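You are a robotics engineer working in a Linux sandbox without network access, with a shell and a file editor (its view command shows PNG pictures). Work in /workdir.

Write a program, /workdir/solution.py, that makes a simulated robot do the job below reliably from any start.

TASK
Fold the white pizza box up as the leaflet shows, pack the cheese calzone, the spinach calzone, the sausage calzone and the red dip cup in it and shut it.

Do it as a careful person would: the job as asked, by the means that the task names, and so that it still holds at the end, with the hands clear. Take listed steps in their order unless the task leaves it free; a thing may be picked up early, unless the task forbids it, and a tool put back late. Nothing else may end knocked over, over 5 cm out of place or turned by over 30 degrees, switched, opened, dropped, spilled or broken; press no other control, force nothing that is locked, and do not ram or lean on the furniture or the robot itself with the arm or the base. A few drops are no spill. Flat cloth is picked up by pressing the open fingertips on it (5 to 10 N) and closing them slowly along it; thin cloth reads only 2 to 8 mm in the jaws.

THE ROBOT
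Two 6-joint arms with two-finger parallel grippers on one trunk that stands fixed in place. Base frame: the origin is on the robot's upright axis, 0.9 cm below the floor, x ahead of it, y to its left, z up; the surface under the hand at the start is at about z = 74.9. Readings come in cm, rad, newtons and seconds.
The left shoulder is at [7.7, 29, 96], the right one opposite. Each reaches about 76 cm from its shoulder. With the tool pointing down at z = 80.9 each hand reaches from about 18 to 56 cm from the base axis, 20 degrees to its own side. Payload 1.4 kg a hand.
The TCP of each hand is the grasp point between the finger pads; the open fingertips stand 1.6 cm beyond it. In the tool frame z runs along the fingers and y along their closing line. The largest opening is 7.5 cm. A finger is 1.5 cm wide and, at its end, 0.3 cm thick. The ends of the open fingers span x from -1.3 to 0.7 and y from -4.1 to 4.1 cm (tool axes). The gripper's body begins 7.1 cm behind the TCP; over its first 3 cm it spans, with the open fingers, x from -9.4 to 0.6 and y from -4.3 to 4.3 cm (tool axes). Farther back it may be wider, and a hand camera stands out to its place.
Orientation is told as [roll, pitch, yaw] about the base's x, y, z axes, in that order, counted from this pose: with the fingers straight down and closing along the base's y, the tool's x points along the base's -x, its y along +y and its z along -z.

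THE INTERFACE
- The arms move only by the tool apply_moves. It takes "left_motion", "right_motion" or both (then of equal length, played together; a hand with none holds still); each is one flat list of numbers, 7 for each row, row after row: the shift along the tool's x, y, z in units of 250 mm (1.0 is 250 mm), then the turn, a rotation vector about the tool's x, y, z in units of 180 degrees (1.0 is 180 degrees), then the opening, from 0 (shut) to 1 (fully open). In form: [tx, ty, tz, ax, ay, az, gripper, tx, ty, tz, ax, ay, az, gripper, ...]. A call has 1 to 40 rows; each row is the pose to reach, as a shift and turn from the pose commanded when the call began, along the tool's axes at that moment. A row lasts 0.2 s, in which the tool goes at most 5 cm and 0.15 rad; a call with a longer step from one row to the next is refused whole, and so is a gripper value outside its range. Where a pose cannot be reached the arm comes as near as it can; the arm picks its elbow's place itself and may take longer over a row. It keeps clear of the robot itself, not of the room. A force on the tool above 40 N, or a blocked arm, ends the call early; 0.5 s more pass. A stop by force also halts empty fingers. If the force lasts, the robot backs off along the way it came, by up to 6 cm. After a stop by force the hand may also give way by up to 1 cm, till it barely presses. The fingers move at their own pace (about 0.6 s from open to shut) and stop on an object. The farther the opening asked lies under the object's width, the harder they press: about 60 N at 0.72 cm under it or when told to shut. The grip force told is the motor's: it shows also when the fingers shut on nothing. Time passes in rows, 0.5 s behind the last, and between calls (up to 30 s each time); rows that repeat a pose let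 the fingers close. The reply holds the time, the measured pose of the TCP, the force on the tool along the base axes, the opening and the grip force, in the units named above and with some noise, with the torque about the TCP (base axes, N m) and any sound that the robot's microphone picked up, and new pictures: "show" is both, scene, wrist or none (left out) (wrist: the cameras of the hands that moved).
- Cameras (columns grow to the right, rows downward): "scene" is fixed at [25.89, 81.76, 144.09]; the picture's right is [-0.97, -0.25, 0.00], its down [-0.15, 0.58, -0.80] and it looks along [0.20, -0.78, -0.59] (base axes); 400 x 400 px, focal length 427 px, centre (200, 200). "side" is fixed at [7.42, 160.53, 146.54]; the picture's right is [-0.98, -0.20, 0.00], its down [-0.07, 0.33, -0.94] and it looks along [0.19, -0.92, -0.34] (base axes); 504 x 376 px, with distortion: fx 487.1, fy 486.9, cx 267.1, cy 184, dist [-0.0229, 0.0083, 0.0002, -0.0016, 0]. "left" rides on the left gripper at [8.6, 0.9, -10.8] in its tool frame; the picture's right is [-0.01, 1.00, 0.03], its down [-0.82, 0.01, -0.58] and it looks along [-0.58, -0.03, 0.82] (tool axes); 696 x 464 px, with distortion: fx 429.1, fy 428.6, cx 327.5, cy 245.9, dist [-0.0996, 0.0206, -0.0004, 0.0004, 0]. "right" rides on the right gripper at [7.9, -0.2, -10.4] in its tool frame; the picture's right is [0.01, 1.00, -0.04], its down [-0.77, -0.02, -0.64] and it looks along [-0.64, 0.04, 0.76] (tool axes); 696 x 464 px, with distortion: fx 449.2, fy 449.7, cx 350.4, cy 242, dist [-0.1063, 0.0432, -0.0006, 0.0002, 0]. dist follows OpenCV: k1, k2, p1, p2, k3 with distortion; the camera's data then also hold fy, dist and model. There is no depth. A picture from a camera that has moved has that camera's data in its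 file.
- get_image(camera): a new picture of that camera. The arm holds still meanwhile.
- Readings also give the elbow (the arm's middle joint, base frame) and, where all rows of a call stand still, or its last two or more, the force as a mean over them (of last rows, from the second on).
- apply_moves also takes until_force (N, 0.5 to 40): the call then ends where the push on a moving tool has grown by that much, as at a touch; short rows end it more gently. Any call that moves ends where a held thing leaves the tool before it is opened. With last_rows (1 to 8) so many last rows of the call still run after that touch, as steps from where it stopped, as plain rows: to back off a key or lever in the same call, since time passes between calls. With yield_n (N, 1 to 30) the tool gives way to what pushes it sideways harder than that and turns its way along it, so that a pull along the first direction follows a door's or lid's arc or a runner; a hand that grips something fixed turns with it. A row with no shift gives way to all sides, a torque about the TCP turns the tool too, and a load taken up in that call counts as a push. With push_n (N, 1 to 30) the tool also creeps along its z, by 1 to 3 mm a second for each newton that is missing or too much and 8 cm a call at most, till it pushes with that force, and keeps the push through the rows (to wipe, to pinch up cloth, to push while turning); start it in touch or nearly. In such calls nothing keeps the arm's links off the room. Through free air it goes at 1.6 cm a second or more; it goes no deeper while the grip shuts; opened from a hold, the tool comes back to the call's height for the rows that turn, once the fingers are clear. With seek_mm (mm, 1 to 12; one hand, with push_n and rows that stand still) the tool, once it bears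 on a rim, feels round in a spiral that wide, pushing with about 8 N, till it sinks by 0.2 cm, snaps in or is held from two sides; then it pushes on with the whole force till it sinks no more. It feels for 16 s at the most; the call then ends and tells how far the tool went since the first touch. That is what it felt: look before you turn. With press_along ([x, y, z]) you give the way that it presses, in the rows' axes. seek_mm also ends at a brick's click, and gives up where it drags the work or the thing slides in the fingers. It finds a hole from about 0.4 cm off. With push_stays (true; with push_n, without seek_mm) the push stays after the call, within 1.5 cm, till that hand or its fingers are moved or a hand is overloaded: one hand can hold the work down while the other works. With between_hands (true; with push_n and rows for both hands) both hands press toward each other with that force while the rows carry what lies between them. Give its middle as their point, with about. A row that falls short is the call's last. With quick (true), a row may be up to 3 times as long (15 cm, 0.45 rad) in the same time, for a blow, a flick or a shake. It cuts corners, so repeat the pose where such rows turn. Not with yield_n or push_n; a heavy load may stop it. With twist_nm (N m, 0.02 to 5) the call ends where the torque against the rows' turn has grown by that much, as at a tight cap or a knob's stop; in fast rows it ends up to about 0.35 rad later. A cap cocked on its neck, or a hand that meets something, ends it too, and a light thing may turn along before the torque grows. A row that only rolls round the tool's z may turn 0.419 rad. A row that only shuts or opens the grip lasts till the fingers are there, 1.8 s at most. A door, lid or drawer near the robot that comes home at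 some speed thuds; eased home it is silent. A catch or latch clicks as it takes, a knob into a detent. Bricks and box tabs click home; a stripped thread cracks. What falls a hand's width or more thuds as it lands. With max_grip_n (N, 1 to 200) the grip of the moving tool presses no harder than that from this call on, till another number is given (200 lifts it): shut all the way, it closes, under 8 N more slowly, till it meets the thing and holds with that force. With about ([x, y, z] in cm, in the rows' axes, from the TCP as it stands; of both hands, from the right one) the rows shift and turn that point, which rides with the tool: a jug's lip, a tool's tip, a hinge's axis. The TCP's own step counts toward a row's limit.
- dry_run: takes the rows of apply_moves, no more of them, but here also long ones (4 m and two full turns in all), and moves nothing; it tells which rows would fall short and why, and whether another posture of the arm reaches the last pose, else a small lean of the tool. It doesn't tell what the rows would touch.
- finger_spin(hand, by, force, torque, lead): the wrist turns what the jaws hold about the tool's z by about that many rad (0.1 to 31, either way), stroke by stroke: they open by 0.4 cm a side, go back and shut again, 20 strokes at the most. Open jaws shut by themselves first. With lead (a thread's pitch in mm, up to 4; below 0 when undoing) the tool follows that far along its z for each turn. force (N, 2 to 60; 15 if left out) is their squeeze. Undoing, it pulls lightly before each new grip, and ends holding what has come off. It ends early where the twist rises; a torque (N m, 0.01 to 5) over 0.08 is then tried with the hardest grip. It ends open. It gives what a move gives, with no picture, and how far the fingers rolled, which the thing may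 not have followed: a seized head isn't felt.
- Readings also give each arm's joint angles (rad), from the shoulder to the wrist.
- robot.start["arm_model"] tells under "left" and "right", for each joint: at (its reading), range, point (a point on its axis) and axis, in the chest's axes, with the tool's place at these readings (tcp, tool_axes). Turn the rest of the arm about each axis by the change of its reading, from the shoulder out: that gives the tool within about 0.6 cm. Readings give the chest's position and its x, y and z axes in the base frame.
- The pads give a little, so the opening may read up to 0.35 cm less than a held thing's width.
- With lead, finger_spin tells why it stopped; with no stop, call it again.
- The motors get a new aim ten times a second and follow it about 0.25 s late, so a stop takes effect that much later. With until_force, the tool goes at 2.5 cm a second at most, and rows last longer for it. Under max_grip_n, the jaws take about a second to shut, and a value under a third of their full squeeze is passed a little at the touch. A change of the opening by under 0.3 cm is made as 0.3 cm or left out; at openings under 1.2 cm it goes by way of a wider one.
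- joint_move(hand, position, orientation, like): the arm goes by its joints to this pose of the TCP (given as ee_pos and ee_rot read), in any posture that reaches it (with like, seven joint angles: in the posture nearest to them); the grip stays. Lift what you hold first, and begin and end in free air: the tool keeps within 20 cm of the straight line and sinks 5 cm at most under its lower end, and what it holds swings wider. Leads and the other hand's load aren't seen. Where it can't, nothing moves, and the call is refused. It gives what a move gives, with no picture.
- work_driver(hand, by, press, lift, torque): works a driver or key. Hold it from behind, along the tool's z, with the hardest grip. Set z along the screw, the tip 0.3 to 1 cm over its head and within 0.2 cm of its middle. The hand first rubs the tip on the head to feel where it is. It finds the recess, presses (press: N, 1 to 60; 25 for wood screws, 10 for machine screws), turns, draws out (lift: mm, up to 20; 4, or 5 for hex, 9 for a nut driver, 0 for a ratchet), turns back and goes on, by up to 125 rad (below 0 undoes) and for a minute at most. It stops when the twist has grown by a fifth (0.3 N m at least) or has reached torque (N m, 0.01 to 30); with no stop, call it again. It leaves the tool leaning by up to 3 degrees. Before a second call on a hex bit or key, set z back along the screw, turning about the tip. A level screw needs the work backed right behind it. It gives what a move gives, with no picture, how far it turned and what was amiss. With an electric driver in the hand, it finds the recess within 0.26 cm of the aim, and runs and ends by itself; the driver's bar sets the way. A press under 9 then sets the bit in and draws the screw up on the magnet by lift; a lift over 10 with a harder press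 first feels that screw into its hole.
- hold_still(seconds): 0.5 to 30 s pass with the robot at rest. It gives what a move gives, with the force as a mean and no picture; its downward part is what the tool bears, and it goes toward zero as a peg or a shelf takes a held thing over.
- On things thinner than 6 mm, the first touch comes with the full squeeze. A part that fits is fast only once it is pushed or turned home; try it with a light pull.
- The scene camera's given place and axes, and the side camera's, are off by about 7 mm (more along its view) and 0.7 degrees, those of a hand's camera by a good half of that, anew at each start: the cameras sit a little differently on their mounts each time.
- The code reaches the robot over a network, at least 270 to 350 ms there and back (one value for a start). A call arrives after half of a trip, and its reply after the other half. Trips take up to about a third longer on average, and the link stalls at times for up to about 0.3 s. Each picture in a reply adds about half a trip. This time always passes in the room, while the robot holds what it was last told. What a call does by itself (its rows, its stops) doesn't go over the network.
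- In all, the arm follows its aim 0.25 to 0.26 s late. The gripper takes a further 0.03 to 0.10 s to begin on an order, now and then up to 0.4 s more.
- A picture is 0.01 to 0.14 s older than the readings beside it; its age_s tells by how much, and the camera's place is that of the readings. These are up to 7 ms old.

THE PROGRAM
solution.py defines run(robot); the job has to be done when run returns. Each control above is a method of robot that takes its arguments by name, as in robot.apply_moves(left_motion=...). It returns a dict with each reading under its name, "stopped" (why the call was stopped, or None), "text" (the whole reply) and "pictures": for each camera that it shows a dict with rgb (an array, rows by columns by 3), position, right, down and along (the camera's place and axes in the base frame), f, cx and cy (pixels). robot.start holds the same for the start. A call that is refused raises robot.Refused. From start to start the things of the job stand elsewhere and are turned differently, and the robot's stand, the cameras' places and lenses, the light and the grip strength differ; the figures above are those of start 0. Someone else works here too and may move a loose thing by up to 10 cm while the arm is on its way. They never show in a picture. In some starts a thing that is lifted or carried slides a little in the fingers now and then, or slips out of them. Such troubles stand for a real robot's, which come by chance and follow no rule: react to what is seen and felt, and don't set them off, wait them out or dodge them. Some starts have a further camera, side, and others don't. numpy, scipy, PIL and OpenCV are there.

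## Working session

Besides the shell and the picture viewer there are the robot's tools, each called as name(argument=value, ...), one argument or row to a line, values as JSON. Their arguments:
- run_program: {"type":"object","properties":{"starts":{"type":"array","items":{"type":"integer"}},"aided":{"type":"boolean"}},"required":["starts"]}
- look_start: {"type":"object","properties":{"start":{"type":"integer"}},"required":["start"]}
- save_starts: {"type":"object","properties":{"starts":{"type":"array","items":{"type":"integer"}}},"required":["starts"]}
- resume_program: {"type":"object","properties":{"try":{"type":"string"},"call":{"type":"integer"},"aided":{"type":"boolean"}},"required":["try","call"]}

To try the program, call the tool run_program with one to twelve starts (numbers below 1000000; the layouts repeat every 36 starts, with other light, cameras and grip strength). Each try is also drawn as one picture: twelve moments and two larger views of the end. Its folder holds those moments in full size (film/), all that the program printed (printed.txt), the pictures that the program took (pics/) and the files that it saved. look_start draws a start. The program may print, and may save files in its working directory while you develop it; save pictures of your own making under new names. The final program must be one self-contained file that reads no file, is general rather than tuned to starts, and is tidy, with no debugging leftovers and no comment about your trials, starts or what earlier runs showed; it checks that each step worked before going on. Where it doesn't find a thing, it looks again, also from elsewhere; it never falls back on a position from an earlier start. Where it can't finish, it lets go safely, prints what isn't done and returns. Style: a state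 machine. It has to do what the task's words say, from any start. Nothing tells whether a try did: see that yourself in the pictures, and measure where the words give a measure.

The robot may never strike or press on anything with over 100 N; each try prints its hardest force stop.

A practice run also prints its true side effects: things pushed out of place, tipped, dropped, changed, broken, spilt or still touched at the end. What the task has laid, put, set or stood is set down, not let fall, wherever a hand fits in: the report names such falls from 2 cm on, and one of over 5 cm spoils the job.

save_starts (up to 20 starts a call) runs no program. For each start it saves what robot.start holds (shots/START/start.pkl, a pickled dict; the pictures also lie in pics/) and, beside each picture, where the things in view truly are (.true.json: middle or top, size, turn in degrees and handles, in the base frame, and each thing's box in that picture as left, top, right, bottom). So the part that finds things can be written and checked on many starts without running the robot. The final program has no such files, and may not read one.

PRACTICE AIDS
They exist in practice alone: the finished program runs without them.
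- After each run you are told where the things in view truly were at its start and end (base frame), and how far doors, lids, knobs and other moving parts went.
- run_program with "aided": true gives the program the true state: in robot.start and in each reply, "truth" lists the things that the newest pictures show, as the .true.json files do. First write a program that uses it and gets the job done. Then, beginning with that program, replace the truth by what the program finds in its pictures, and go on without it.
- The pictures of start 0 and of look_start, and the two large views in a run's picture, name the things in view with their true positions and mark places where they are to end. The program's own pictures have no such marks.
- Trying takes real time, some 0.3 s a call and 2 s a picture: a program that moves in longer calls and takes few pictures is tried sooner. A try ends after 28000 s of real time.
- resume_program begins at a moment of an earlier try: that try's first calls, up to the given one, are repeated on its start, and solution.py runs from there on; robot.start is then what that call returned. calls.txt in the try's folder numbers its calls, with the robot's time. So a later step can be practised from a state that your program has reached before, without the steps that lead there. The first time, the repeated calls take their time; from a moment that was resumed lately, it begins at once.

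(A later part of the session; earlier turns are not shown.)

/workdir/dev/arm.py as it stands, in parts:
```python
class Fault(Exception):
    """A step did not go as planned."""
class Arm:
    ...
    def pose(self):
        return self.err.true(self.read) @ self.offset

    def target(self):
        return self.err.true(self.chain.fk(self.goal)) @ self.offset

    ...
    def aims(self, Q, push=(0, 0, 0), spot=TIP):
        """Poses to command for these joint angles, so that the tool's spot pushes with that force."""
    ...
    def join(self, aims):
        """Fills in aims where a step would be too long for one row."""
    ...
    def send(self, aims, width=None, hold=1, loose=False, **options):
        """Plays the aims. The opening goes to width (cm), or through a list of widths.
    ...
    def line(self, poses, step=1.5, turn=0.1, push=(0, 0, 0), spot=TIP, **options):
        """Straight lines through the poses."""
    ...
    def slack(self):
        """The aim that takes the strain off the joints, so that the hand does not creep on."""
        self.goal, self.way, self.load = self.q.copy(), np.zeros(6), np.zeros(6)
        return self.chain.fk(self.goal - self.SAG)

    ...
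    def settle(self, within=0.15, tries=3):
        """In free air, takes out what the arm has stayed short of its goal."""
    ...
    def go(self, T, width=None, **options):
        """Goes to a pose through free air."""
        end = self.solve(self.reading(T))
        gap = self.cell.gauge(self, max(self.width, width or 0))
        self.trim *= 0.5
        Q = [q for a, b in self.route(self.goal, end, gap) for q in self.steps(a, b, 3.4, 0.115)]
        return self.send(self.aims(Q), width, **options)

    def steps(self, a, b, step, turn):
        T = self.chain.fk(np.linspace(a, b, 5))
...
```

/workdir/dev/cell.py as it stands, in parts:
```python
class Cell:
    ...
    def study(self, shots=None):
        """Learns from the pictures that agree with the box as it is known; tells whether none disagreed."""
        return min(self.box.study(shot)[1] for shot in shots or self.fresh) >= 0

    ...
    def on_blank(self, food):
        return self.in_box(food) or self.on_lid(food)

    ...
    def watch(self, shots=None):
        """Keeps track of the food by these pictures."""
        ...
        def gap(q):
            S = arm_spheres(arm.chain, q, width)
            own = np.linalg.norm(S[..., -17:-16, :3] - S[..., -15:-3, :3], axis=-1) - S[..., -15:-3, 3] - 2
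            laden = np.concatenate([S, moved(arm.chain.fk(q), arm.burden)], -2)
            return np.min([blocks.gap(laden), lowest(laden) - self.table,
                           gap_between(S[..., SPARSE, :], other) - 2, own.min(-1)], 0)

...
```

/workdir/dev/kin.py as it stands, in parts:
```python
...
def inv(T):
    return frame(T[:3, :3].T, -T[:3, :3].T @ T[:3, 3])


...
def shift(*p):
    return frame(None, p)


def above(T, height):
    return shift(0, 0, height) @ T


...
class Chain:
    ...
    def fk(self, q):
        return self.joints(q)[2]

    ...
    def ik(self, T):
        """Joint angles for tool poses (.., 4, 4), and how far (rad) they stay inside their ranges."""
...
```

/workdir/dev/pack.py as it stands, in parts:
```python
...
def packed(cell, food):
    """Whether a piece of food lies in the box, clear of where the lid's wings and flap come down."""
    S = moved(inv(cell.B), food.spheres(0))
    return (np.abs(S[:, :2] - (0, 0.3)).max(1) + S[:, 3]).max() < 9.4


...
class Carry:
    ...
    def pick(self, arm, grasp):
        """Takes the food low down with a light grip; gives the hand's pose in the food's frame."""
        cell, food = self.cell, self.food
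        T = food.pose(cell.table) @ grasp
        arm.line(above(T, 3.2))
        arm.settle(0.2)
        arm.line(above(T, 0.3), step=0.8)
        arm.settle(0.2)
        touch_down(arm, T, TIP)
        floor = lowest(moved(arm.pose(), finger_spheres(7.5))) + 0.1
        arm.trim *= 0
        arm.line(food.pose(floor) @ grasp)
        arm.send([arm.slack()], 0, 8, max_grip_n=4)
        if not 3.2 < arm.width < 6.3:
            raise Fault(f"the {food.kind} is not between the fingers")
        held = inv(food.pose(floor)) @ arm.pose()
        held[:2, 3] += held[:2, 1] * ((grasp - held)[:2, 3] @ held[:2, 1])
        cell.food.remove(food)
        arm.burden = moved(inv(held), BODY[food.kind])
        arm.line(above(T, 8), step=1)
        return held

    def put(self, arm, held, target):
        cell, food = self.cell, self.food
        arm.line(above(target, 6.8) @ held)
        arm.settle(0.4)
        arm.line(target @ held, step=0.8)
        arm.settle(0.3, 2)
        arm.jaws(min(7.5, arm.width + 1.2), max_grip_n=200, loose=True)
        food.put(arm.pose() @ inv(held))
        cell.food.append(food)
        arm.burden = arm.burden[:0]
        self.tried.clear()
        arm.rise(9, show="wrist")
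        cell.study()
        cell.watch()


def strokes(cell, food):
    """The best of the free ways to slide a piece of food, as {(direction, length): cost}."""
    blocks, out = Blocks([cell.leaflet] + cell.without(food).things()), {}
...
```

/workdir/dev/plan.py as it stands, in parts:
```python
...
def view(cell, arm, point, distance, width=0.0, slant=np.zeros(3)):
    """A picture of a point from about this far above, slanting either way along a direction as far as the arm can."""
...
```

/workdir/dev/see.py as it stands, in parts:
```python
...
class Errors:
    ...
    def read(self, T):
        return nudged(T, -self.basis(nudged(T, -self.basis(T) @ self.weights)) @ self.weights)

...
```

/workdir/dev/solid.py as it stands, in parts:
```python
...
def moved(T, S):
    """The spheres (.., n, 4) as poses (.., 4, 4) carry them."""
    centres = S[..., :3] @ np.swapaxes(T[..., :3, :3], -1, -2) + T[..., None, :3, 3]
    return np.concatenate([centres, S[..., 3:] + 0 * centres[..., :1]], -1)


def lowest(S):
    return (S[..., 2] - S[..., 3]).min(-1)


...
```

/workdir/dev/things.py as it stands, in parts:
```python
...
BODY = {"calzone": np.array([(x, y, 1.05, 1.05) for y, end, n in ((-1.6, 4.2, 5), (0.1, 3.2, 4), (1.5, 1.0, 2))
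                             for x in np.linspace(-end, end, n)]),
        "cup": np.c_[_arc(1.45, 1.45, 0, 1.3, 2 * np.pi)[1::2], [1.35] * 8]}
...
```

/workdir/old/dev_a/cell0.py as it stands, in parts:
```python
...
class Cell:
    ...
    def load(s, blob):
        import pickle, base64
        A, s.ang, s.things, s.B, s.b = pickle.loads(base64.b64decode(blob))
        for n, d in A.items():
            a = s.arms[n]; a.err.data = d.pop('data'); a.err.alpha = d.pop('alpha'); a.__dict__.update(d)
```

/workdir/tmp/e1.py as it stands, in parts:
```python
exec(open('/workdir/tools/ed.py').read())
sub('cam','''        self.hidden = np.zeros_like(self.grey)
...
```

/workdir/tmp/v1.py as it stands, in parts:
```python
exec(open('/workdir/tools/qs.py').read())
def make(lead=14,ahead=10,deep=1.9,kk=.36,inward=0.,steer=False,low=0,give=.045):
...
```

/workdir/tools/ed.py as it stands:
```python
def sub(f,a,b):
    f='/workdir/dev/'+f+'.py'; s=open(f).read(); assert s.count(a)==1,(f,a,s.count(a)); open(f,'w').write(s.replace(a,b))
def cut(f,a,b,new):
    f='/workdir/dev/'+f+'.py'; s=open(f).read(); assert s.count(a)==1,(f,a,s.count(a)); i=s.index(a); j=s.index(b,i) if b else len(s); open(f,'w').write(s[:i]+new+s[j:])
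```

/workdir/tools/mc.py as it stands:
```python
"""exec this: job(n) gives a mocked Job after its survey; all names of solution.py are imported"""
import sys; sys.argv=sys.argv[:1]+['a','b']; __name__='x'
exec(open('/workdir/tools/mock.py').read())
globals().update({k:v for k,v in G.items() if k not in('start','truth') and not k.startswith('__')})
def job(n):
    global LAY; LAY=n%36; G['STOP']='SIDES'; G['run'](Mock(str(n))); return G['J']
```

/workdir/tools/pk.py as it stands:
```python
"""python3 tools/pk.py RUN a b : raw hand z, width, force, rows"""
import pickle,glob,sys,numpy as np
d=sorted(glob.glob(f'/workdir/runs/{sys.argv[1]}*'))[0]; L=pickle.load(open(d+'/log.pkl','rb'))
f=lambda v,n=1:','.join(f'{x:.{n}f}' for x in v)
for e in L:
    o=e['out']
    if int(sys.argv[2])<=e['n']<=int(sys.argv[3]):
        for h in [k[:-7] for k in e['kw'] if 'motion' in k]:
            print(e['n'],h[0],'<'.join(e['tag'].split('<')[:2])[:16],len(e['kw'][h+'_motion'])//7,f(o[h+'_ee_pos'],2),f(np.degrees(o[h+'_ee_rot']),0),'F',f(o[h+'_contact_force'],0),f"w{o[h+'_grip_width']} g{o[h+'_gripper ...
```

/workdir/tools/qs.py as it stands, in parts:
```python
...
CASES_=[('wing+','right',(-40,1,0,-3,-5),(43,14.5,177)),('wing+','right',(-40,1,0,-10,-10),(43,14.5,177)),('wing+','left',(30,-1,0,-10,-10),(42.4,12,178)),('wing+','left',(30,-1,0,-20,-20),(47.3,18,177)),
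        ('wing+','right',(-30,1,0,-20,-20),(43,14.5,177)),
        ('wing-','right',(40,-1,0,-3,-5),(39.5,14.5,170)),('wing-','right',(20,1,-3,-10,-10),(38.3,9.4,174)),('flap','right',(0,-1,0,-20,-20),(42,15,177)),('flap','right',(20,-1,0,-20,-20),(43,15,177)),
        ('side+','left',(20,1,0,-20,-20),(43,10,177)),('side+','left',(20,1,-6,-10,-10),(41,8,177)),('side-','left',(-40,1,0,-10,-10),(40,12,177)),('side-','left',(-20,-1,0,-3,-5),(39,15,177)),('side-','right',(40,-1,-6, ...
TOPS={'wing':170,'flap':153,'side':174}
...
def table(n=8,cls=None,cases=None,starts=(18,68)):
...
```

```bash
cd /workdir; ls runs/085_start9 runs/085_start9/film | head -40; export OMP_NUM_THREADS=1; python3 tools/pk.py 085_start9 103 107; echo;python3 tools/pk.py 085_start9 569 573; for d in runs/0[6-8]*; do n=$(grep -cE 'Carry.* w[0-9]' $d/notes.txt 2>/dev/null); m=$(grep -B1 'held thing left' $d/notes.txt 2>/dev/null| grep -c Carry); [ "$n" != "" ] && [ "$n$m" != 00 ] && echo -n "${d##*/}:$n/$m "; done
```

```text
runs/085_start9:
calls.txt
cases.pkl
film
film.png
log.pkl
notes.txt
pics
printed.txt
solution.py

runs/085_start9/film:
00_0s.png
01_60s.png
02_114s.png
03_187s.png
04_315s.png
05_456s.png
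06_632s.png
07_834s.png
08_1031s.png
09_1272s.png
10_1584s.png
11_1772s.png
103 l bear<touch_down 3 28.68,36.96,76.26 -1,-2,-78 F 0,1,6 w7.51 g0.1   
104 l line<pick 3 28.81,37.04,76.80 -1,-2,-78 F 3,-1,-2 w7.51 g0.1   
105 l pick<carry 9 28.87,36.96,76.81 -1,-2,-78 F 1,0,-0 w4.73 g5.4 4  
106 l line<pick 9 28.73,37.02,84.55 -1,-2,-78 F -0,-1,-3 w4.73 g4.6   
107 l go<bring 14 37.90,43.39,86.25 -2,-1,-31 F 0,-0,-0 w2.73 g0.0  row 9 (left hand): the held thing left the t 

569 l bear<touch_down 3 42.52,50.97,76.53 -2,-4,28 F -0,0,8 w7.48 g0.1   
570 l line<pick 3 42.16,50.82,76.76 -1,-3,28 F 0,-0,-2 w7.48 g0.0   
571 l pick<carry 9 42.10,50.87,76.71 -2,-3,28 F -2,-0,-1 w4.9 g1.9 4  
572 l line<pick 9 42.44,50.83,84.28 -2,-3,28 F 0,1,-3 w4.9 g2.6   
573 l go<bring 14 47.11,37.25,87.04 -2,-3,14 F -2,-1,-0 w3.25 g0.1  row 5 (left hand): the held thing left the t 
072_start22:1/0 075_start1:5/0 075_start11:5/1 075_start15:6/0 075_start5:1/0 075_start7:1/0 075_start9:7/1 081_start15:1/0 081_start22:1/0 081_start5:1/0 081_start7:5/0 081_start9:1/0 082_start12:6/0 082_start15:5/0 082_start22:6/0 082_start5:5/3 082_start9:5/2 085_start0:7/0 085_start1:5/1 085_start13:5/2 085_start19:1/0 085_start3:6/0 085_start31:4/0 085_start32:2/0 085_start35:7/0 085_start5:1/0 085_start6:7/2 085_start8:6/0 085_start9:5/2 
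```

```bash
cd /workdir; export OMP_NUM_THREADS=1; for d in 075_start11 075_start9 082_start5 082_start9; do echo == $d; grep -B1 'held thing left' runs/$d/notes.txt | grep -A1 Carry | cut -c1-150; for n in $(grep -B1 'held thing left' runs/$d/notes.txt | grep Carry | sed 's/\[\([0-9]*\)\].*/\1/'); do python3 tools/pk.py $d $((n-2)) $n; done; done; cat runs/085_start9/printed.txt | tail -5; sed -n 103,110p runs/085_start9/calls.txt | cut -c1-200
```

```text
== 075_start11
[578] 569 Carry calzone [39. 29.] l(0,24,20,0,0,0) v0.43 to [ 5.1 -3.1]90 seen [ 5.3 -3.4] 0.2 true [ 5.2 -3.5  1.1] 0
[578] FAULT PACK left arm: stopped in row 8 (left hand): the held thing left the tool; the commanded pose is now the measured o
576 l line<pick 3 40.11,27.06,75.94 -0,17,-72 F 2,-0,-3 w7.48 g0.1   
577 l jaws<pick 8 39.77,27.30,76.31 -1,18,-72 F 1,-0,-2 w5.08 g4.7 4  
578 l line<pick 10 40.34,27.25,81.91 0,17,-72 F -0,0,0 w2.81 g0.1  row 8 (left hand): the held thing left the t 
== 075_start9
[499] 487 Carry calzone [ 49. -48.] r(180,12,-45,0,1.5,2) v0.47 to [ 5.1 -3.1]90 seen [-7.6 63.1] 1.4 true [-9.3 61.3  0.9] 1
[499] FAULT PACK right arm: stopped in row 6 (right hand): the held thing left the tool; the commanded pose is now the measured
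497 r bear<touch_down 3 46.85,-49.05,76.69 1,-45,30 F -2,1,7 w7.48 g0.1   
498 r line<pick 3 46.76,-48.70,77.38 1,-46,30 F 1,0,-4 w7.51 g0.0   
499 r jaws<pick 8 47.00,-48.73,78.15 1,-46,30 F 0,-0,1 w2.17 g0.6 4 row 6 (right hand): the held thing left the  
== 082_start5
[578] 569 Carry calzone [24. 43.] l(180,-24,25,0,-1.5,15) v-0.06 to [ 0. 25.]90 seen [ 19.7 -27.4] 0.2 true [ 20.4 -28.1   0.9] 0
[578] FAULT PACK left arm: stopped in row 4 (left hand): the held thing left the tool; the commanded pose is now the measured o
--
[609] 601 Carry calzone [23. 45.] l(180,0,10,-5,-1.5,2) v0.16 to [ 0. 21.]60 seen [ 20.4 -27.7] 0.2 true [ 21.1 -27.9   0.9] 1
[609] FAULT PACK left arm: stopped in row 7 (left hand): the held thing left the tool; the commanded pose is now the measured o
--
[629] 621 Carry calzone [23. 44.] l(180,0,15,-5,0,2) v-0.10 to [ 0. 21.]60 seen [ 21.3 -27.4] 0.3 true [ 22.1 -27.5   0.9] 0
[629] FAULT PACK left arm: stopped in row 8 (left hand): the held thing left the tool; the commanded pose is now the measured o
576 l line<pick 3 26.28,43.07,77.10 0,27,-36 F 3,1,-3 w7.48 g0.1   
577 l jaws<pick 8 25.87,42.94,77.92 -1,28,-36 F 3,-1,1 w4.22 g3.3 4  
578 l line<pick 9 26.18,42.90,80.06 -1,27,-36 F -0,-1,-1 w1.94 g0.1  row 4 (left hand): the held thing left the t 
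607 l bear<touch_down 3 25.25,43.04,77.07 -5,12,-39 F -1,0,6 w7.48 g0.1   
608 l line<pick 3 24.85,42.88,77.34 -6,12,-39 F -1,0,-2 w7.51 g0.1   
609 l jaws<pick 8 25.02,43.05,78.30 -6,12,-39 F 1,0,2 w2.38 g0.6 4 row 7 (left hand): the held thing left the t 
627 l bear<touch_down 3 23.19,43.45,77.14 -6,16,-51 F -0,-0,7 w7.48 g0.0   
628 l line<pick 3 23.02,43.61,77.52 -6,17,-51 F 2,1,-2 w7.51 g0.0   
629 l jaws<pick 8 22.43,43.97,78.75 -6,19,-52 F -1,0,1 w2.01 g0.5 4 row 8 (left hand): the held thing left the t 
== 082_start9
[188] 180 Carry calzone [36. 41.] l(180,0,0,0,0,1) v0.98 to [ -4.6 -34.9]0 seen [  0.9 -27.9] 0.2 true [  1.  -27.7   0.9] 0
[188] FAULT EARS left arm: stopped in row 10 (left hand): the held thing left the tool; the commanded pose is now the measured 
--
[623] 609 Carry calzone [ 48. -48.] r(180,0,-5,0,0,3) v0.68 to [ 0. 21.]90 w4.9 d[ 0.2  0.  -0.1] seen [-7.8 61.3] 0.2 true [-6.7 34.3  5.6] 0
[623] FAULT PACK right arm: stopped in row 12 (right hand): the held thing left the tool; the commanded pose is now the measure
186 l line<pick 3 36.03,40.91,76.49 -2,-2,-75 F 1,1,-3 w7.51 g0.2   
187 l jaws<pick 8 36.22,40.97,76.72 -1,-2,-75 F 1,1,-1 w4.9 g3.0 4  
188 l line<pick 10 36.29,41.05,84.54 -1,-2,-75 F -0,-0,0 w2.0 g0.1  row 10 (left hand): the held thing left the  
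621 r jaws<pick 8 48.37,-47.41,76.74 0,-6,17 F 2,-2,0 w4.9 g2.5 4  
622 r line<pick 10 48.49,-47.36,84.74 0,-6,18 F 1,-1,-3 w4.9 g3.0   
623 r go<put 15 45.82,-13.39,84.39 0,-5,73 F 0,-0,0 w2.61 g0.0  row 12 (right hand): the held thing left the 
[584] END PACK faults 3 cpu 136
103 340.0 s apply_moves
104 341.4 s apply_moves
105 344.1 s apply_moves
106 346.7 s apply_moves
107 350.0 s apply_moves
108 351.6 s apply_moves
109 353.0 s apply_moves
110 354.4 s apply_moves
```

```bash
cd /workdir; export OMP_NUM_THREADS=1; cat > tmp/a.py <<'E'
import pickle,glob,numpy as np
for d in sorted(glob.glob('/workdir/runs/08[25]*')):
    try: L=pickle.load(open(d+'/log.pkl','rb'))
    except: continue
    s=[]
    for i,e in enumerate(L):
        if e['kw'].get('max_grip_n')==4:
            h=[k[:-7] for k in e['kw'] if 'motion' in k][0]
            g=[];w=[]
            for x in L[i:i+12]:
                if x['kw'].get('max_grip_n')==200: break
                if h+'_gripper_force' in x['out']: g.append(x['out'][h+'_gripper_force']); w.append(x['out'][h+'_grip_width'])
                if x['out'].get('stopped'): break
            s.append(f"{w[0]:.2f}>{w[-1]:.2f} g{g[0]:.0f}/{np.median(g[1:] or [0]):.1f}")
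    print(d.split('/')[-1],' | '.join(s))
E
python3 tmp/a.py
```

```text
082_start1 
082_start12 4.87>4.87 g3/3.3 | 5.39>5.39 g8/7.3 | 4.79>4.79 g4/3.8 | 4.72>4.72 g6/5.3 | 4.55>4.55 g6/5.2 | 4.69>4.69 g6/5.1
082_start15 5.24>5.24 g7/7.2 | 4.86>4.86 g3/2.9 | 4.83>4.83 g5/4.5 | 0.00>0.00 g9/8.8 | 4.62>4.62 g5/4.3 | 5.45>5.45 g3/3.7
082_start22 5.28>5.30 g8/7.5 | 4.81>4.81 g5/5.0 | 4.37>4.38 g8/8.4 | 4.79>4.79 g4/5.0 | 4.74>4.74 g6/5.7 | 5.42>5.42 g7/6.9
082_start5 5.44>5.44 g2/2.9 | 4.83>4.79 g5/4.5 | 5.47>5.47 g3/3.0 | 4.69>4.69 g5/5.0 | 4.96>4.96 g3/3.5 | 4.22>1.94 g3/0.1 | 2.38>2.38 g1/0.0 | 2.01>2.01 g0/0.0
082_start9 0.00>0.00 g19/19.4 | 4.90>2.00 g3/0.1 | 5.37>5.37 g6/5.3 | 4.90>4.84 g6/3.6 | 4.87>4.87 g3/2.3 | 5.42>5.42 g8/7.6 | 4.90>2.61 g2/1.5
085_start0 4.89>4.89 g4/3.5 | 5.07>5.07 g4/3.3 | 4.80>4.80 g5/4.8 | 4.77>4.77 g6/5.1 | 5.40>5.40 g6/5.9 | 5.40>5.40 g7/7.3 | 4.80>4.77 g4/3.8
085_start1 5.17>2.83 g3/0.0 | 4.90>4.90 g3/3.8 | 4.88>4.82 g5/4.2 | 5.47>5.47 g4/4.2 | 4.88>4.86 g6/4.9 | 4.88>4.88 g3/3.4
085_start13 5.25>5.33 g21/6.9 | 4.50>0.95 g2/0.0 | 4.30>1.35 g2/0.1 | 4.95>4.75 g10/5.5 | 4.22>0.00 g0/44.8 | 4.83>4.80 g6/3.8 | 4.80>4.78 g6/4.6
085_start19 4.90>4.90 g2/2.7
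085_start3 4.90>4.90 g3/3.4 | 4.93>4.83 g8/3.4 | 5.36>5.36 g6/5.8 | 5.44>5.44 g2/2.5 | 4.86>4.86 g6/5.9 | 4.73>4.73 g6/5.8
085_start31 4.71>4.71 g5/5.1 | 5.33>5.33 g7/7.3 | 4.91>4.91 g3/3.0 | 4.89>4.89 g3/3.0
085_start32 4.87>4.58 g3/5.7 | 4.89>4.89 g3/3.3
085_start35 4.88>4.62 g2/5.9 | 5.48>5.48 g3/3.2 | 4.92>4.62 g2/5.5 | 4.74>4.74 g5/4.6 | 4.88>4.62 g2/6.0 | 4.88>4.59 g2/5.7 | 4.88>4.59 g2/6.4
085_start5 5.34>5.34 g6/7.0
085_start6 4.33>2.01 g2/0.1 | 4.79>4.79 g4/4.5 | 5.02>4.71 g1/5.4 | 4.90>4.90 g4/3.4 | 4.86>3.00 g7/0.1 | 5.02>5.02 g2/3.0 | 4.83>4.83 g5/4.0 | 4.90>4.90 g3/3.4 | 5.28>5.28 g8/8.4
085_start8 4.85>4.82 g6/4.9 | 4.82>4.82 g6/4.8 | 5.41>5.41 g6/6.1 | 4.85>4.85 g6/5.5 | 3.37>0.00 g0/27.9 | 4.92>4.88 g7/5.1
085_start9 4.73>2.73 g5/2.3 | 4.90>4.90 g2/2.9 | 4.90>4.90 g2/2.5 | 5.42>5.39 g7/6.6 | 4.90>3.25 g2/1.4
```

```bash
cd /workdir; cat dev/plan.py; grep -n -A6 'def above\|def shift\|def lowest\|def moved\|def frame' dev/kin.py dev/solid.py
```

```text
Choice = collections.namedtuple("Choice", "score arm key poses spheres blockers")
Plan = collections.namedtuple("Plan", "score work help")
NO_PLAN = Plan(-9.0, None, None)
# Where the weight of the blank acts, in the box frame.
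WEIGHT = np.array([0.0, 8.5, 0.0])


def stances(tilts, step):
    """Orientations of the hand, by (tilt, direction of the tilt, turn about the fingers)."""
    return {(t, a, s): rot(rz(a * DEG) @ Y * t * DEG) @ rz(s * DEG) @ DOWN
            for t in tilts for a in range(0, 360, step if t else 360) for s in range(0, 360, step)}


STANCES = stances((0, 15, 30, 42), 45)


def upright(fore, flip):
    """Tool orientation in a crease's frame: closing across the crease, leaning along it."""
    return aim((0, 0, 0), (0, np.tan(fore * DEG), -1), (0, flip, 0))[:3, :3]


def corner(R, y=0.0):
    """The lower corner of a fingertip, in the tool frame."""
    return np.array([0.6 if R[2, 0] < 0 else -0.6, y, 1.55])


def placed(R, place, y=0.0):
    return frame(R, place - R @ corner(R, y))


def leaning(fore, flip, roll, place, finger=0.0):
    """Pose, in a crease's frame, with the fingertip that stands so far outward at a place; and that fingertip."""
    U = upright(fore, flip)
    R, y = bent(roll)[:3, :3] @ U, np.sign(U[0, 1]) * finger
    return placed(R, np.asarray(place, float), y), corner(R, y)


class Ways:
    """The ways in which a hand can do something: for each key a cost and the poses passed, at these openings."""

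    def __init__(self, keys, cost, poses, widths, touching=(), margin=1.0):
        self.keys = list(keys)
        self.cost = np.array([cost(*key) for key in self.keys], float)
        self.poses = np.array([poses(*key) for key in self.keys])
        self.widths, self.touching, self.margin = np.array(widths, float), touching, margin
        self.marks = []

    def resting(self, point, cost):
        """Adds a cost that depends on how far inside the table's edges a point of each way lies."""
        self.marks.append((np.array([point(*key) for key in self.keys]), cost))
        return self

    def rank(self, cell, arm, B, tried=()):
        """The choices that this arm has with the box at B, the best first. What was tried before counts less."""
        cost = self.cost + sum(more(cell.inland(apply(B, points))) for points, more in self.marks)
        for name, key in tried:
            cost = cost + 0.25 * (name == arm.name) * np.mean(np.array(self.keys) == np.array(key), 1) ** 2
        P = B @ self.poses
        Q = arm.chain.ik(P)[0]
        room = arm.chain.ik(arm.err.roughly_read(P, Q))[1].min(1)
        smooth = np.abs(np.diff(Q, axis=1)).max((1, 2), initial=0) < 2
        ease = np.minimum(room / 0.35, 1)
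        fit = np.nonzero(smooth & (room > 0.06) & (ease - cost > -0.4))[0]
        if not len(fit):
            return []
        S = arm_spheres(arm.chain, Q[fit], self.widths)
        bulk, sparse, S = S[:, :, BULK], S[:, :, SPARSE], S.reshape(len(fit), -1, 4)
        blocks = Blocks(cell.fixed() + [b for n, b in box_blocks(B, cell.ang).items()
                                        if n not in self.touching and b[0][2, 2] < 0.999])
        free = np.minimum((blocks.gap(bulk) - self.margin) / 2, (lowest(bulk) - cell.table - 0.6) / 1.2).min(1)
        low = S[..., 2] - S[..., 3] < cell.table + 4
        hit = np.zeros((len(fit), len(cell.food)), bool)
        for k, food in enumerate(cell.food):
            hit[np.nonzero(low)[0][gap_between(S[low][:, None], food.spheres(cell.table)) < self.margin], k] = True
        score = np.minimum(ease[fit], free) - cost[fit] - 2 * hit @ [food.toll for food in cell.food]
        return [Choice(score[k], arm, self.keys[fit[k]], self.poses[fit[k]], sparse[k],
                       list(itertools.compress(cell.food, hit[k]))) for k in np.argsort(-score) if free[k] > 0]

    def best(self, cell, *arms):
        choices = [choice for arm in arms for choice in self.rank(cell, arm, cell.B)[:1]]
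        return max(choices, key=lambda choice: choice.score, default=None)


@functools.cache
def holds(*ys):
    """The ways to hold the blank down with shut fingers."""
    return Ways([(x, y, *stance) for x in (-6, 0, 6) for y in ys for stance in STANCES],
                lambda x, y, tilt, *_: 0.004 * tilt,
                lambda x, y, *stance: [placed(STANCES[stance], np.array([x, y, z])) for z in (CARD / 2, 6)],
                0).resting(lambda x, y, *_: (x, y, 0), lambda inland: 9 * (inland < 2))


def view(cell, arm, point, distance, width=0.0, slant=np.zeros(3)):
    """A picture of a point from about this far above, slanting either way along a direction as far as the arm can."""
    mount = cell.mounts[arm.name]
    sight = unit(mount[:3, :3] @ (0, -0.22 if width else -0.28, 1))

    def cost(*stance):
        return 0.6 * min(np.linalg.norm(STANCES[stance] @ sight + unit(Z + s * slant)) for s in (1, -1))

    def poses(*stance):
        R = STANCES[stance]
        return [inv(cell.B) @ frame(R, point - R @ (mount[:3, 3] + distance * sight))]

    choice = Ways(STANCES, cost, poses, width, margin=2).best(cell, arm)
    if not choice:
        return []
    cell.park(arm.other)
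    arm.go(cell.B @ choice.poses[0], width, show="wrist")
    return cell.fresh


def press(arm, T, force):
    """Lowers the fingertips to the pose T and presses them down."""
    arm.line([above(T, 1), T, above(T, -0.4)], step=1.2)
    arm.bear(-force * Z)


class Step:
    """A piece of work on the box, by one hand (ways) and perhaps with the help of the other (helps)."""

    ways = helps = swept = None
    STATION = (40.5, 15, 177)

    def __init__(self, cell, name):
        self.cell, self.name, self.C, self.changes = cell, name, crease(name, cell.ang), [name]
        self.tried = cell.tried[type(self).__name__, name]

    @property
    def H(self):
        """The frame of the crease, in the base frame."""
        return self.cell.B @ self.C

    def mismatch(self, key, places):
        """The cost of the helping hand being at these places while the other works in this way."""
        return 0.0

    def plan(self, B, least=-1.0):
        """The best plan with the box at B, if its score is over the least."""
        best = NO_PLAN
        for arm in self.cell.arms.values():
            works = [w for w in self.ways.rank(self.cell, arm, B, self.tried)[:60] if w.score > max(least, best.score)]
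            if works and not self.helps:
                best = Plan(works[0].score, works[0], None)
            helps = [h for h in self.helps.rank(self.cell, arm.other, B) if not h.blockers] if works and self.helps else []
            if not helps:
                continue
            scores = np.array([h.score for h in helps])
            places, spheres = np.array([h.poses[0, :3, 3] for h in helps]), np.array([h.spheres[0] for h in helps])
            if self.swept:
                scores -= 9 * (self.swept.gap(moved(inv(B), spheres)) < 1.5)
            for work in works:
                both = np.minimum(scores, work.score) - self.mismatch(work.key, places)
                fit = np.nonzero(both > max(least, best.score + 0.02))[0]
                if len(fit):
                    gap = gap_between(spheres[fit], work.spheres.reshape(-1, 4))
                    both = np.where(gap > 4, np.minimum(both[fit], (gap - 4) / 4), -9)
                    k = (both + 0.001 * np.minimum(gap, 20)).argmax()
                    best = max(best, Plan(both[k], work, helps[fit[k]]), key=lambda plan: plan.score)
        return best

    def perform(self, plan):
        cell, arm = self.cell, plan.work.arm
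        self.tried.append((arm.name, plan.work.key))
        cell.park(arm if plan.help else arm.other)
        if plan.help:
            self.hold(plan.help)
        self.work(arm, plan.work.key, plan)
        if plan.help:
            arm.other.rise(7)
        cell.box.loosen(0.6, 1.5)
        self.review(arm)

    def review(self, arm):
        """Finds out from two pictures how far the work has got."""
        cell = self.cell
        T, low, high = box_blocks(cell.B, cell.ang)[self.name]
        point = apply(T, (low + high) / 2)
        point += 3 * unit(cell.B[:3, 3] - point)
        shots = [shot for slant in (0, 0.7) for shot in view(cell, arm, point, 36, slant=slant * self.H[:3, 0])
                 or view(cell, arm.other, point, 36, slant=slant * self.H[:3, 0])]
        cell.inspect(shots, self.changes)
        cell.watch(shots)

    def hold(self, choice):
        """The helping hand presses the blank down."""
        self.approach(choice.arm, choice.poses[1], 0)
        press(choice.arm, self.cell.B @ choice.poses[0], 20)
        self.cell.box.loosen(0.3, 0.5)

    def approach(self, arm, pose, width):
        """Goes to a pose over the box and checks there that it has not moved."""
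        arm.go(self.cell.B @ pose, width, show="wrist")
        self.cell.confirm_box()


def handles(cell):
    return [n for n in ("side+", "side-") if cell.ang[n] > 55]


class Move(Step):
    """Slides the box toward a place by one of its raised sides. The grip also stands a leaning side upright."""

    def __init__(self, cell, side, target):
        super().__init__(cell, side)
        self.way = way = inv(cell.B) @ target

        def poses(tilt, flip, u, share):
            grip = self.C @ bent(-3) @ leaning(tilt * flip, flip, 0, (0, u, 2.5))[0]
            return [above(between(np.eye(4), way, t * share), z) @ grip for t, z in ((0, 6), (0, 0), (0.5, 0), (1, 0), (1, 6))]

        self.ways = Ways(itertools.product(range(-40, 21, 10), (1, -1), (0, -3, 3), (1, 0.5)),
                         lambda tilt, flip, u, share: 0.005 * abs(tilt) + 0.02 * abs(u) + 1.2 * (1 - share),
                         poses, 4.5, PANELS)

    def work(self, arm, key, plan):
        cell, (hover, grip) = self.cell, plan.work.poses[:2]
        self.approach(arm, hover, 5)
        arm.line(cell.B @ grip, step=1)
        arm.settle(0.4)
        arm.jaws(0, 6, max_grip_n=35)
        if arm.width < 0.08:
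            raise Fault("the side is not between the fingers")
        start, end = cell.B, between(cell.B, cell.B @ self.way, key[3])
        if apart(start, end)[0] > 0.1 or apart(start, end)[1] > 0.01:
            arm.line([above(between(start, end, t), 0.7) @ grip for t in np.linspace(0, 1, 6)] + [end @ grip], 1, 0.04)
        cell.shift_box(end)
        arm.jaws(4, max_grip_n=200)
        arm.rise(7)
        self.tried.clear()


class Drag(Step):
    """Slides the blank toward a place, without turning it, by the fingertips pressed on it."""

    def __init__(self, cell, target):
        super().__init__(cell, "back")
        self.changes = []
        way = apply(inv(cell.B) @ target, WEIGHT) - WEIGHT
        self.along = unit(way + 1e-6)
        self.way = way + 0.8 * self.along

        def cost(x, y, tilt, turn):
            arm = (x, y, 0) - WEIGHT
            return 0.06 * abs(cross(arm, self.along)[2]) - 0.01 * min(arm @ self.along, 0) + 0.004 * abs(tilt)

        def poses(x, y, tilt, turn):
            return [placed(rz(turn * DEG) @ rot(Y * tilt * DEG) @ DOWN, (x, y, z) + t * self.way)
                    for t, z in ((0, 6), (0, CARD / 2), (1, CARD / 2), (1, 6))]

        self.ways = Ways(itertools.product((0, -5, 5), (-2, 3, 8, 13, 19), range(-30, 31, 15), range(0, 360, 45)),
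                         cost, poses, 7.5)
        for t in (0, 1):
            self.ways.resting(lambda x, y, *_: (x, y, 0) + t * self.way, lambda inland: 9 * (inland < 5))

    def work(self, arm, key, plan):
        cell = self.cell
        self.approach(arm, plan.work.poses[0], 7.5)
        press(arm, cell.B @ plan.work.poses[1], 14)
        start, R = arm.pose(), cell.B[:3, :3]
        arm.nudge(R @ self.way, 0.8, push=R @ self.along * 6 - 14 * Z, loose=True)
        cell.shift_box(shift(*(arm.pose() - start)[:3, 3] * (1, 1, 0) - R @ self.along * 0.8) @ cell.B)
        arm.rise(8)


def outline_spheres(angles):
    """Small spheres along the edges of all panels, in the box frame."""
    rims = {n: np.r_[rim_points(PANELS[n][3], 2.5)[0], PANELS[n][3]] for n in PANELS}
    P = np.vstack([apply(T, np.c_[rims[n], np.zeros(len(rims[n]))]) for n, T in unfold(angles).items()])
    return np.c_[P, np.full(len(P), 0.1)]


def stations(cell, ideal, effort):
    """Poses at which the box could be worked on, as (cost, pose, food in the way), the cheapest first."""
    s = -np.sign(cell.B[0, 0])
    x, y, yaw = ideal[0], s * ideal[1], 90 + s * (ideal[2] - 90)

    def price(B):
        return 0.012 * np.hypot(B[0, 3] - x, B[1, 3] - y) + 0.006 * abs(wrap(yaw_of(B) - yaw * DEG)) / DEG

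    yield price(cell.B), cell.B, []
    outline = outline_spheres(cell.ang)
    fixed, loose = Blocks(cell.fixed()), [f for f in cell.food if not cell.in_box(f)]
    turns = {k: yaw + 8 * k for k in range(-5, 6)} if handles(cell) else {0: yaw_of(cell.B) / DEG}
    grid = [level(x + 2.5 * i, y + 3 * j, turns[k], cell.B[2, 3])
            for i, j, k in itertools.product(range(-4, 7), range(-5, 6), turns)
            if max(abs(i), abs(j), abs(k)) < 2 or (i + j + k) % 2 == 0]
    for B in sorted(grid, key=price):
        if cell.inland(apply(B, [WEIGHT, (0, 0, 0)])).min() < 6:
            continue
        swept = moved(np.array([between(cell.B, B, t) for t in np.linspace(0, 1, 9)]), outline)
        gaps = [fixed.gap(swept) - 1] + [gap_between(swept, f.spheres(cell.table)) for f in loose]
        close = [(gap[1:] < min(1.5, gap[0] - 0.2)).any() for gap in gaps]
        if not close[0]:
            yield price(B) + effort, B, list(itertools.compress(loose, close[1:]))


def best_station(cell, step, plan, effort):
    """Where to do a step that has this plan where the box is, if moving costs that effort; and what food is in the way."""
    best, budget = (-np.inf, None, None), 60
    for cost, B, blockers in stations(cell, step.STATION, effort):
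        if 0.6 - cost < best[0] or budget == 0:
            break
        cost += sum(food.toll for food in blockers)
        if 0.6 - cost > best[0]:
            there = plan if B is cell.B else step.plan(B, max(best[0] + cost, -1))
            budget -= best[0] > -np.inf
            if there.work and min(there.score, 0.6) - cost > best[0]:
                best = (min(there.score, 0.6) - cost, B, blockers + there.work.blockers)
    if best[1] is None:
        raise Fault(f"the {step.name} is out of reach")
    return best[1:]
dev/kin.py:43:def frame(R=None, p=(0, 0, 0)):
dev/kin.py-44-    T = np.eye(4)
dev/kin.py-45-    if R is not None:
dev/kin.py-46-        T[:3, :3] = R
dev/kin.py-47-    T[:3, 3] = p
dev/kin.py-48-    return T
dev/kin.py-49-
--
dev/kin.py:72:def shift(*p):
dev/kin.py-73-    return frame(None, p)
dev/kin.py-74-
dev/kin.py-75-
dev/kin.py:76:def above(T, height):
dev/kin.py-77-    return shift(0, 0, height) @ T
dev/kin.py-78-
dev/kin.py-79-
dev/kin.py-80-def level(x, y, degrees, z=0.0):
dev/kin.py-81-    return frame(rz(degrees * DEG), (x, y, z))
dev/kin.py-82-
--
dev/solid.py:28:def moved(T, S):
dev/solid.py-29-    """The spheres (.., n, 4) as poses (.., 4, 4) carry them."""
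dev/solid.py-30-    centres = S[..., :3] @ np.swapaxes(T[..., :3, :3], -1, -2) + T[..., None, :3, 3]
dev/solid.py-31-    return np.concatenate([centres, S[..., 3:] + 0 * centres[..., :1]], -1)
dev/solid.py-32-
dev/solid.py-33-
dev/solid.py:34:def lowest(S):
dev/solid.py-35-    return (S[..., 2] - S[..., 3]).min(-1)
dev/solid.py-36-
dev/solid.py-37-
dev/solid.py-38-def arm_spheres(chain, q, width):
dev/solid.py-39-    """Spheres (.., n, 4) of the hand, the upper arm, the forearm and the wrist, in the base frame."""
dev/solid.py-40-    P, A, T = chain.joints(q)
```

```bash
cd /workdir; export OMP_NUM_THREADS=1; cat > tmp/e.py <<'E'
exec(open('/workdir/tools/ed.py').read())
sub('arm','''        return self.send(self.aims(Q), width, **options)

    def steps(''','''        return self.send(self.aims(self.lowered(Q, gap) if len(self.burden) else Q), width, **options)

    def lowered(self, Q, gap):
        """The path, brought as far down as there is room, so that what the hand carries has no long way to fall."""
        T, down = self.chain.fk(np.array(Q)), np.eye(4) - shift(*Z)
        height, drop = lowest(moved(T, self.burden)) - self.cell.table, np.zeros(len(Q))
        for _ in range(30):
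            trial = np.clip(height - 3, 0, drop + 0.5)
            q, room = self.chain.ik(T + trial[:, None, None] * down)
            drop = np.where((room > 0.03) & (gap(q) > 2), trial, drop)
        run = np.cumsum(np.r_[0, np.linalg.norm(np.diff(T[:, :2, 3], axis=0), axis=1) + 0.3])
        eased = (height - drop - 0.7 * np.abs(run - run[:, None])).max(1)
        return self.chain.ik(T + np.maximum(height - eased, 0)[:, None, None] * down)[0]

    def steps(''')
sub('pack','.max() < 9.4','.max() < 9.9')
sub('pack','''        arm.trim *= 0
        arm.line(food.pose(floor) @ grasp)
        arm.send([arm.slack()], 0, 8, max_grip_n=4)
        if not 3.2 < arm.width < 6.3:
            raise Fault(f"the {food.kind} is not between the fingers")
''','''        # The hand keeps a height best when it comes to it from above.
        T = food.pose(floor) @ grasp
        arm.line([above(T, 2), T], step=0.8)
        for _ in range(2):
            high = (arm.pose() - T)[2, 3]
            if high > 0.15:
                arm.line(above(arm.target(), -high))
        arm.send([arm.slack()], 0, 10, max_grip_n=4)
        self.feel(arm)
''')
sub('pack','''        cell.food.remove(food)
        arm.burden = moved(inv(held), BODY[food.kind])
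        arm.line(above(T, 8), step=1)
        return held

    def put(self, arm, held, target):
        cell, food = self.cell, self.food
        arm.line(above(target, 6.8) @ held)
        arm.settle(0.4)
        arm.line(target @ held, step=0.8)
        arm.settle(0.3, 2)
''','''        cell.food.remove(food)
        arm.burden = moved(inv(held), BODY[food.kind])
        arm.line(above(T, 7.5 if cell.on_blank(food) else 3), step=0.8)
        self.feel(arm)
        return held

    def feel(self, arm):
        if not 3.2 < arm.width < 6.3:
            raise Fault(f"the {self.food.kind} is not between the fingers")

    def put(self, arm, held, target):
        cell, food = self.cell, self.food
        arm.line(above(target, np.clip((arm.target() - target @ held)[2, 3] - 0.8, 2, 6.8)) @ held)
        arm.settle(0.4)
        arm.line(target @ held, step=0.8)
        arm.settle(0.3, 2)
        self.feel(arm)
''')
E
python3 tmp/e.py; grep -n 'CASES_' tools/qs.py | head; grep -n "Carry\|pick\|put" dev/dev.py
```

```text
42:CASES_=[('wing+','right',(-40,1,0,-3,-5),(43,14.5,177)),('wing+','right',(-40,1,0,-10,-10),(43,14.5,177)),('wing+','left',(30,-1,0,-10,-10),(42.4,12,178)),('wing+','left',(30,-1,0,-20,-20),(47.3,18,177)),
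57:    global _c; _c=cls; cases=cases or CASES_
2:import pickle as _pk, time as _time, sys as _sys, base64 as _b64, zlib as _zl
67:@patch(Carry, 'pick')
72:@patch(Carry, 'perform')
78:        R.say(n0, 'Carry', s.food.kind, p.round(), who(s.choice), f'v{s.score:.2f} to {T[:2, 3].round(1)}{yaw_of(T) / DEG:.0f}', *R.notes, 'seen', apply(inv(s.cell.B), np.r_[s.food.place, 0])[:2].round(1), f'{s.food.doubt:.1f}',
```

```bash
cd /workdir; export OMP_NUM_THREADS=1; cat > tmp/e.py <<'E'
exec(open('/workdir/tools/ed.py').read())
sub('pack','''        cell.study()
        cell.watch()

''','''        cell.study()
        cell.watch()
        if food.doubt > 0.6:
            cell.watch(view(cell, arm, target[:3, 3], 30))

''')
E
python3 tmp/e.py; sed -n 38,75p tools/qs.py
```

```text
            qa=qb
        s.q[h]=q; s.cmd[h]=s.cmd[h]@D; s.T[h]=ch.fk(q); s.log.append(f'{s.th:.0f} x{x:.1f} z{z:.1f} r{math.hypot(x,z):.1f} N{N:.0f} t{s.ft[0]:.0f},{s.ft[1]:.0f}')
        return s.reply()
PH=Phys('0'); cell.robot=PH; G['R'].notes=[]
CASES_=[('wing+','right',(-40,1,0,-3,-5),(43,14.5,177)),('wing+','right',(-40,1,0,-10,-10),(43,14.5,177)),('wing+','left',(30,-1,0,-10,-10),(42.4,12,178)),('wing+','left',(30,-1,0,-20,-20),(47.3,18,177)),
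        ('wing+','right',(-30,1,0,-20,-20),(43,14.5,177)),
        ('wing-','right',(40,-1,0,-3,-5),(39.5,14.5,170)),('wing-','right',(20,1,-3,-10,-10),(38.3,9.4,174)),('flap','right',(0,-1,0,-20,-20),(42,15,177)),('flap','right',(20,-1,0,-20,-20),(43,15,177)),
        ('side+','left',(20,1,0,-20,-20),(43,10,177)),('side+','left',(20,1,-6,-10,-10),(41,8,177)),('side-','left',(-40,1,0,-10,-10),(40,12,177)),('side-','left',(-20,-1,0,-3,-5),(39,15,177)),('side-','right',(40,-1,-6,-10,-10),(43,0,177))]
TOPS={'wing':170,'flap':153,'side':174}
def trial(case,start,seed,cls=None,show=False):
    name,h,key,st=case; rng=np.random.default_rng(seed); cell.box.B=level(*st,cell.B[2,3]); cell.ang.update(dict.fromkeys(PANELS,0.0)); cell.ang[name]=start+rng.normal(0,1.5)
    s=object.__new__(cls or G['Sweep']); Step.__init__(s,cell,name); s.top,s.start,s.depth,s.middle=TOPS[name.rstrip('+-')],cell.ang[name],depth_of(name),middle(name)
    P=[above(s.pose(key,start,1.2)[0],6),above(s.pose(key,80,3.5)[0],6)]; arm=cell.arms[h]; q=arm.chain.ik(arm.reading(cell.B@P[0]))[0]
    T=cell.B@s.pose(key,90)[0]; PH.setup(h,q,arm.reading(T)@inv(T)@s.H,s.depth,start,rng); arm.update(PH.reply()); arm.restart(); arm.trim*=0; arm.grip=1; s.approach=lambda *a:None
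    try: s.work(arm,key,Plan(0,Choice(0,arm,key,P,0,0),None))
    except Fault as e: PH.log.append(str(e))
    if show: print(*PH.log,sep='\n')
    return PH.peak,len(PH.log),PH.fmax
def table(n=8,cls=None,cases=None,starts=(18,68)):
    global _c; _c=cls; cases=cases or CASES_
    jobs=[(c,a,i) for c in cases for a in starts for i in range(n)]
    r,w=os.pipe()
    if os.fork()==0: os.write(w,pickle.dumps([trial(*j,cls) for j in jobs[1::2]])); os._exit(0)
    res=[None]*len(jobs); res[::2]=[trial(*j,cls) for j in jobs[::2]]; os.wait(); res[1::2]=pickle.loads(os.read(r,1<<16)); res=np.array(res).reshape(len(cases),len(starts),n,3)
    for c,x in zip(cases,res): print(c[0],c[1][0],*c[2],'|',' | '.join(' '.join(f'{v:.0f}' for v in sorted(y[:,0])) for y in x),f'| calls {x[...,1].mean():.0f} F{x[...,2].max():.0f}')
    ok=res[...,0]>np.array([min(TOPS[c[0].rstrip('+-')]-12,160) for c in cases])[:,None,None]; print('ok',ok.mean((0,2)))
```

```bash
cd /workdir; export OMP_NUM_THREADS=1; ./mk x3; python3 - <<'E'
s=open('/workdir/tools/qs.py').read()
s=s.replace("TOPS={'wing':170,'flap':153,'side':174}","CASES_=[(a,b,(*k[:3],min(k[3],-4)),d) for a,b,k,d in CASES_]; TOPS={'wing':180,'flap':160,'side':164}")
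open('/workdir/tools/qs.py','w').write(s)
E
cat > tmp/a.py <<'E'
exec(open('/workdir/tools/qs.py').read())
table(4)
E
time python3 tmp/a.py 2>&1 | tail -16
```

```text
wing+ r -40 1 0 -4 | 162 166 172 172 | 169 169 172 172 | calls 20 F19
wing+ r -40 1 0 -10 | 100 172 172 172 | 167 172 172 172 | calls 20 F19
wing+ l 30 -1 0 -10 | 164 169 172 172 | 167 169 172 172 | calls 20 F21
wing+ l 30 -1 0 -20 | 158 170 172 172 | 167 170 172 172 | calls 21 F20
wing+ r -30 1 0 -20 | 100 172 172 172 | 165 172 172 172 | calls 20 F21
wing- r 40 -1 0 -4 | 164 167 172 172 | 132 166 172 172 | calls 22 F22
wing- r 20 1 -3 -10 | 147 171 172 172 | 131 167 172 172 | calls 23 F24
flap r 0 -1 0 -20 | 144 152 160 172 | 145 152 170 171 | calls 19 F34
flap r 20 -1 0 -20 | 142 153 167 172 | 146 153 167 169 | calls 19 F34
side+ l 20 1 0 -20 | 157 157 164 172 | 159 162 164 172 | calls 18 F13
side+ l 20 1 -6 -10 | 155 159 165 172 | 157 159 162 172 | calls 17 F13
side- l -40 1 0 -10 | 154 158 161 166 | 155 160 164 167 | calls 18 F15
side- l -20 -1 0 -4 | 156 157 160 172 | 155 158 170 172 | calls 17 F15
side- r 40 -1 -6 -10 | 153 154 161 163 | 155 160 169 170 | calls 18 F14
ok [0.893 0.929]
real	0m43.395s
user	1m14.261s
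sys	0m0.127s
```

```bash
cd /workdir; time timeout 570 ./mockall; cat tmp/m0.txt tmp/m1.txt | cut -c1-170
```

```text
0 [593] END CHECK faults 0 cpu 28 moves 6 carries 6
2 [599] END CHECK faults 0 cpu 15 moves 6 carries 7
4 [549] END CHECK faults 0 cpu 19 moves 3 carries 5
6 [565] END CHECK faults 0 cpu 31 moves 3 carries 6
8 [569] END CHECK faults 0 cpu 31 moves 4 carries 5
10 [581] END CHECK faults 0 cpu 23 moves 5 carries 5
12 [562] END CHECK faults 0 cpu 26 moves 5 carries 4
14 [576] END CHECK faults 0 cpu 44 moves 8 carries 4
16 [605] END CHECK faults 0 cpu 25 moves 8 carries 6
18 [549] END CHECK faults 0 cpu 16 moves 4 carries 4
20 [575] END CHECK faults 0 cpu 34 moves 4 carries 6
22 [570] END CHECK faults 0 cpu 21 moves 3 carries 6
24 [584] END CHECK faults 0 cpu 21 moves 5 carries 6
26 [559] END CHECK faults 0 cpu 24 moves 5 carries 4
28 [613] END CHECK faults 0 cpu 49 moves 7 carries 6
30 [580] END CHECK faults 0 cpu 16 moves 6 carries 5
32 [626] END CHECK faults 0 cpu 21 moves 4 carries 8
34 [569] END CHECK faults 0 cpu 22 moves 4 carries 5
1 [565] END CHECK faults 0 cpu 17 moves 3 carries 5
3 [590] END CHECK faults 0 cpu 38 moves 6 carries 5
5 [603] END CHECK faults 0 cpu 44 moves 7 carries 6
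7 [586] END CHECK faults 0 cpu 45 moves 5 carries 6
9 [583] END CHECK faults 0 cpu 25 moves 5 carries 6
11 [579] END CHECK faults 0 cpu 29 moves 4 carries 6
13 [543] END CHECK faults 0 cpu 37 moves 4 carries 4
15 [565] END CHECK faults 0 cpu 41 moves 5 carries 5
17 [622] END CHECK faults 0 cpu 24 moves 5 carries 8
19 [593] END CHECK faults 0 cpu 26 moves 6 carries 6
21 [562] END CHECK faults 0 cpu 24 moves 4 carries 5
23 [583] END CHECK faults 0 cpu 18 moves 4 carries 6
25 [582] END CHECK faults 0 cpu 29 moves 2 carries 7
27 [583] END CHECK faults 0 cpu 18 moves 4 carries 6
29 [560] END CHECK faults 0 cpu 32 moves 4 carries 5
31 [586] END CHECK faults 0 cpu 22 moves 6 carries 5
33 [600] END CHECK faults 0 cpu 34 moves 7 carries 5
35 [583] END CHECK faults 0 cpu 17 moves 7 carries 5
real	8m50.454s
user	16m16.722s
sys	0m11.820s
```

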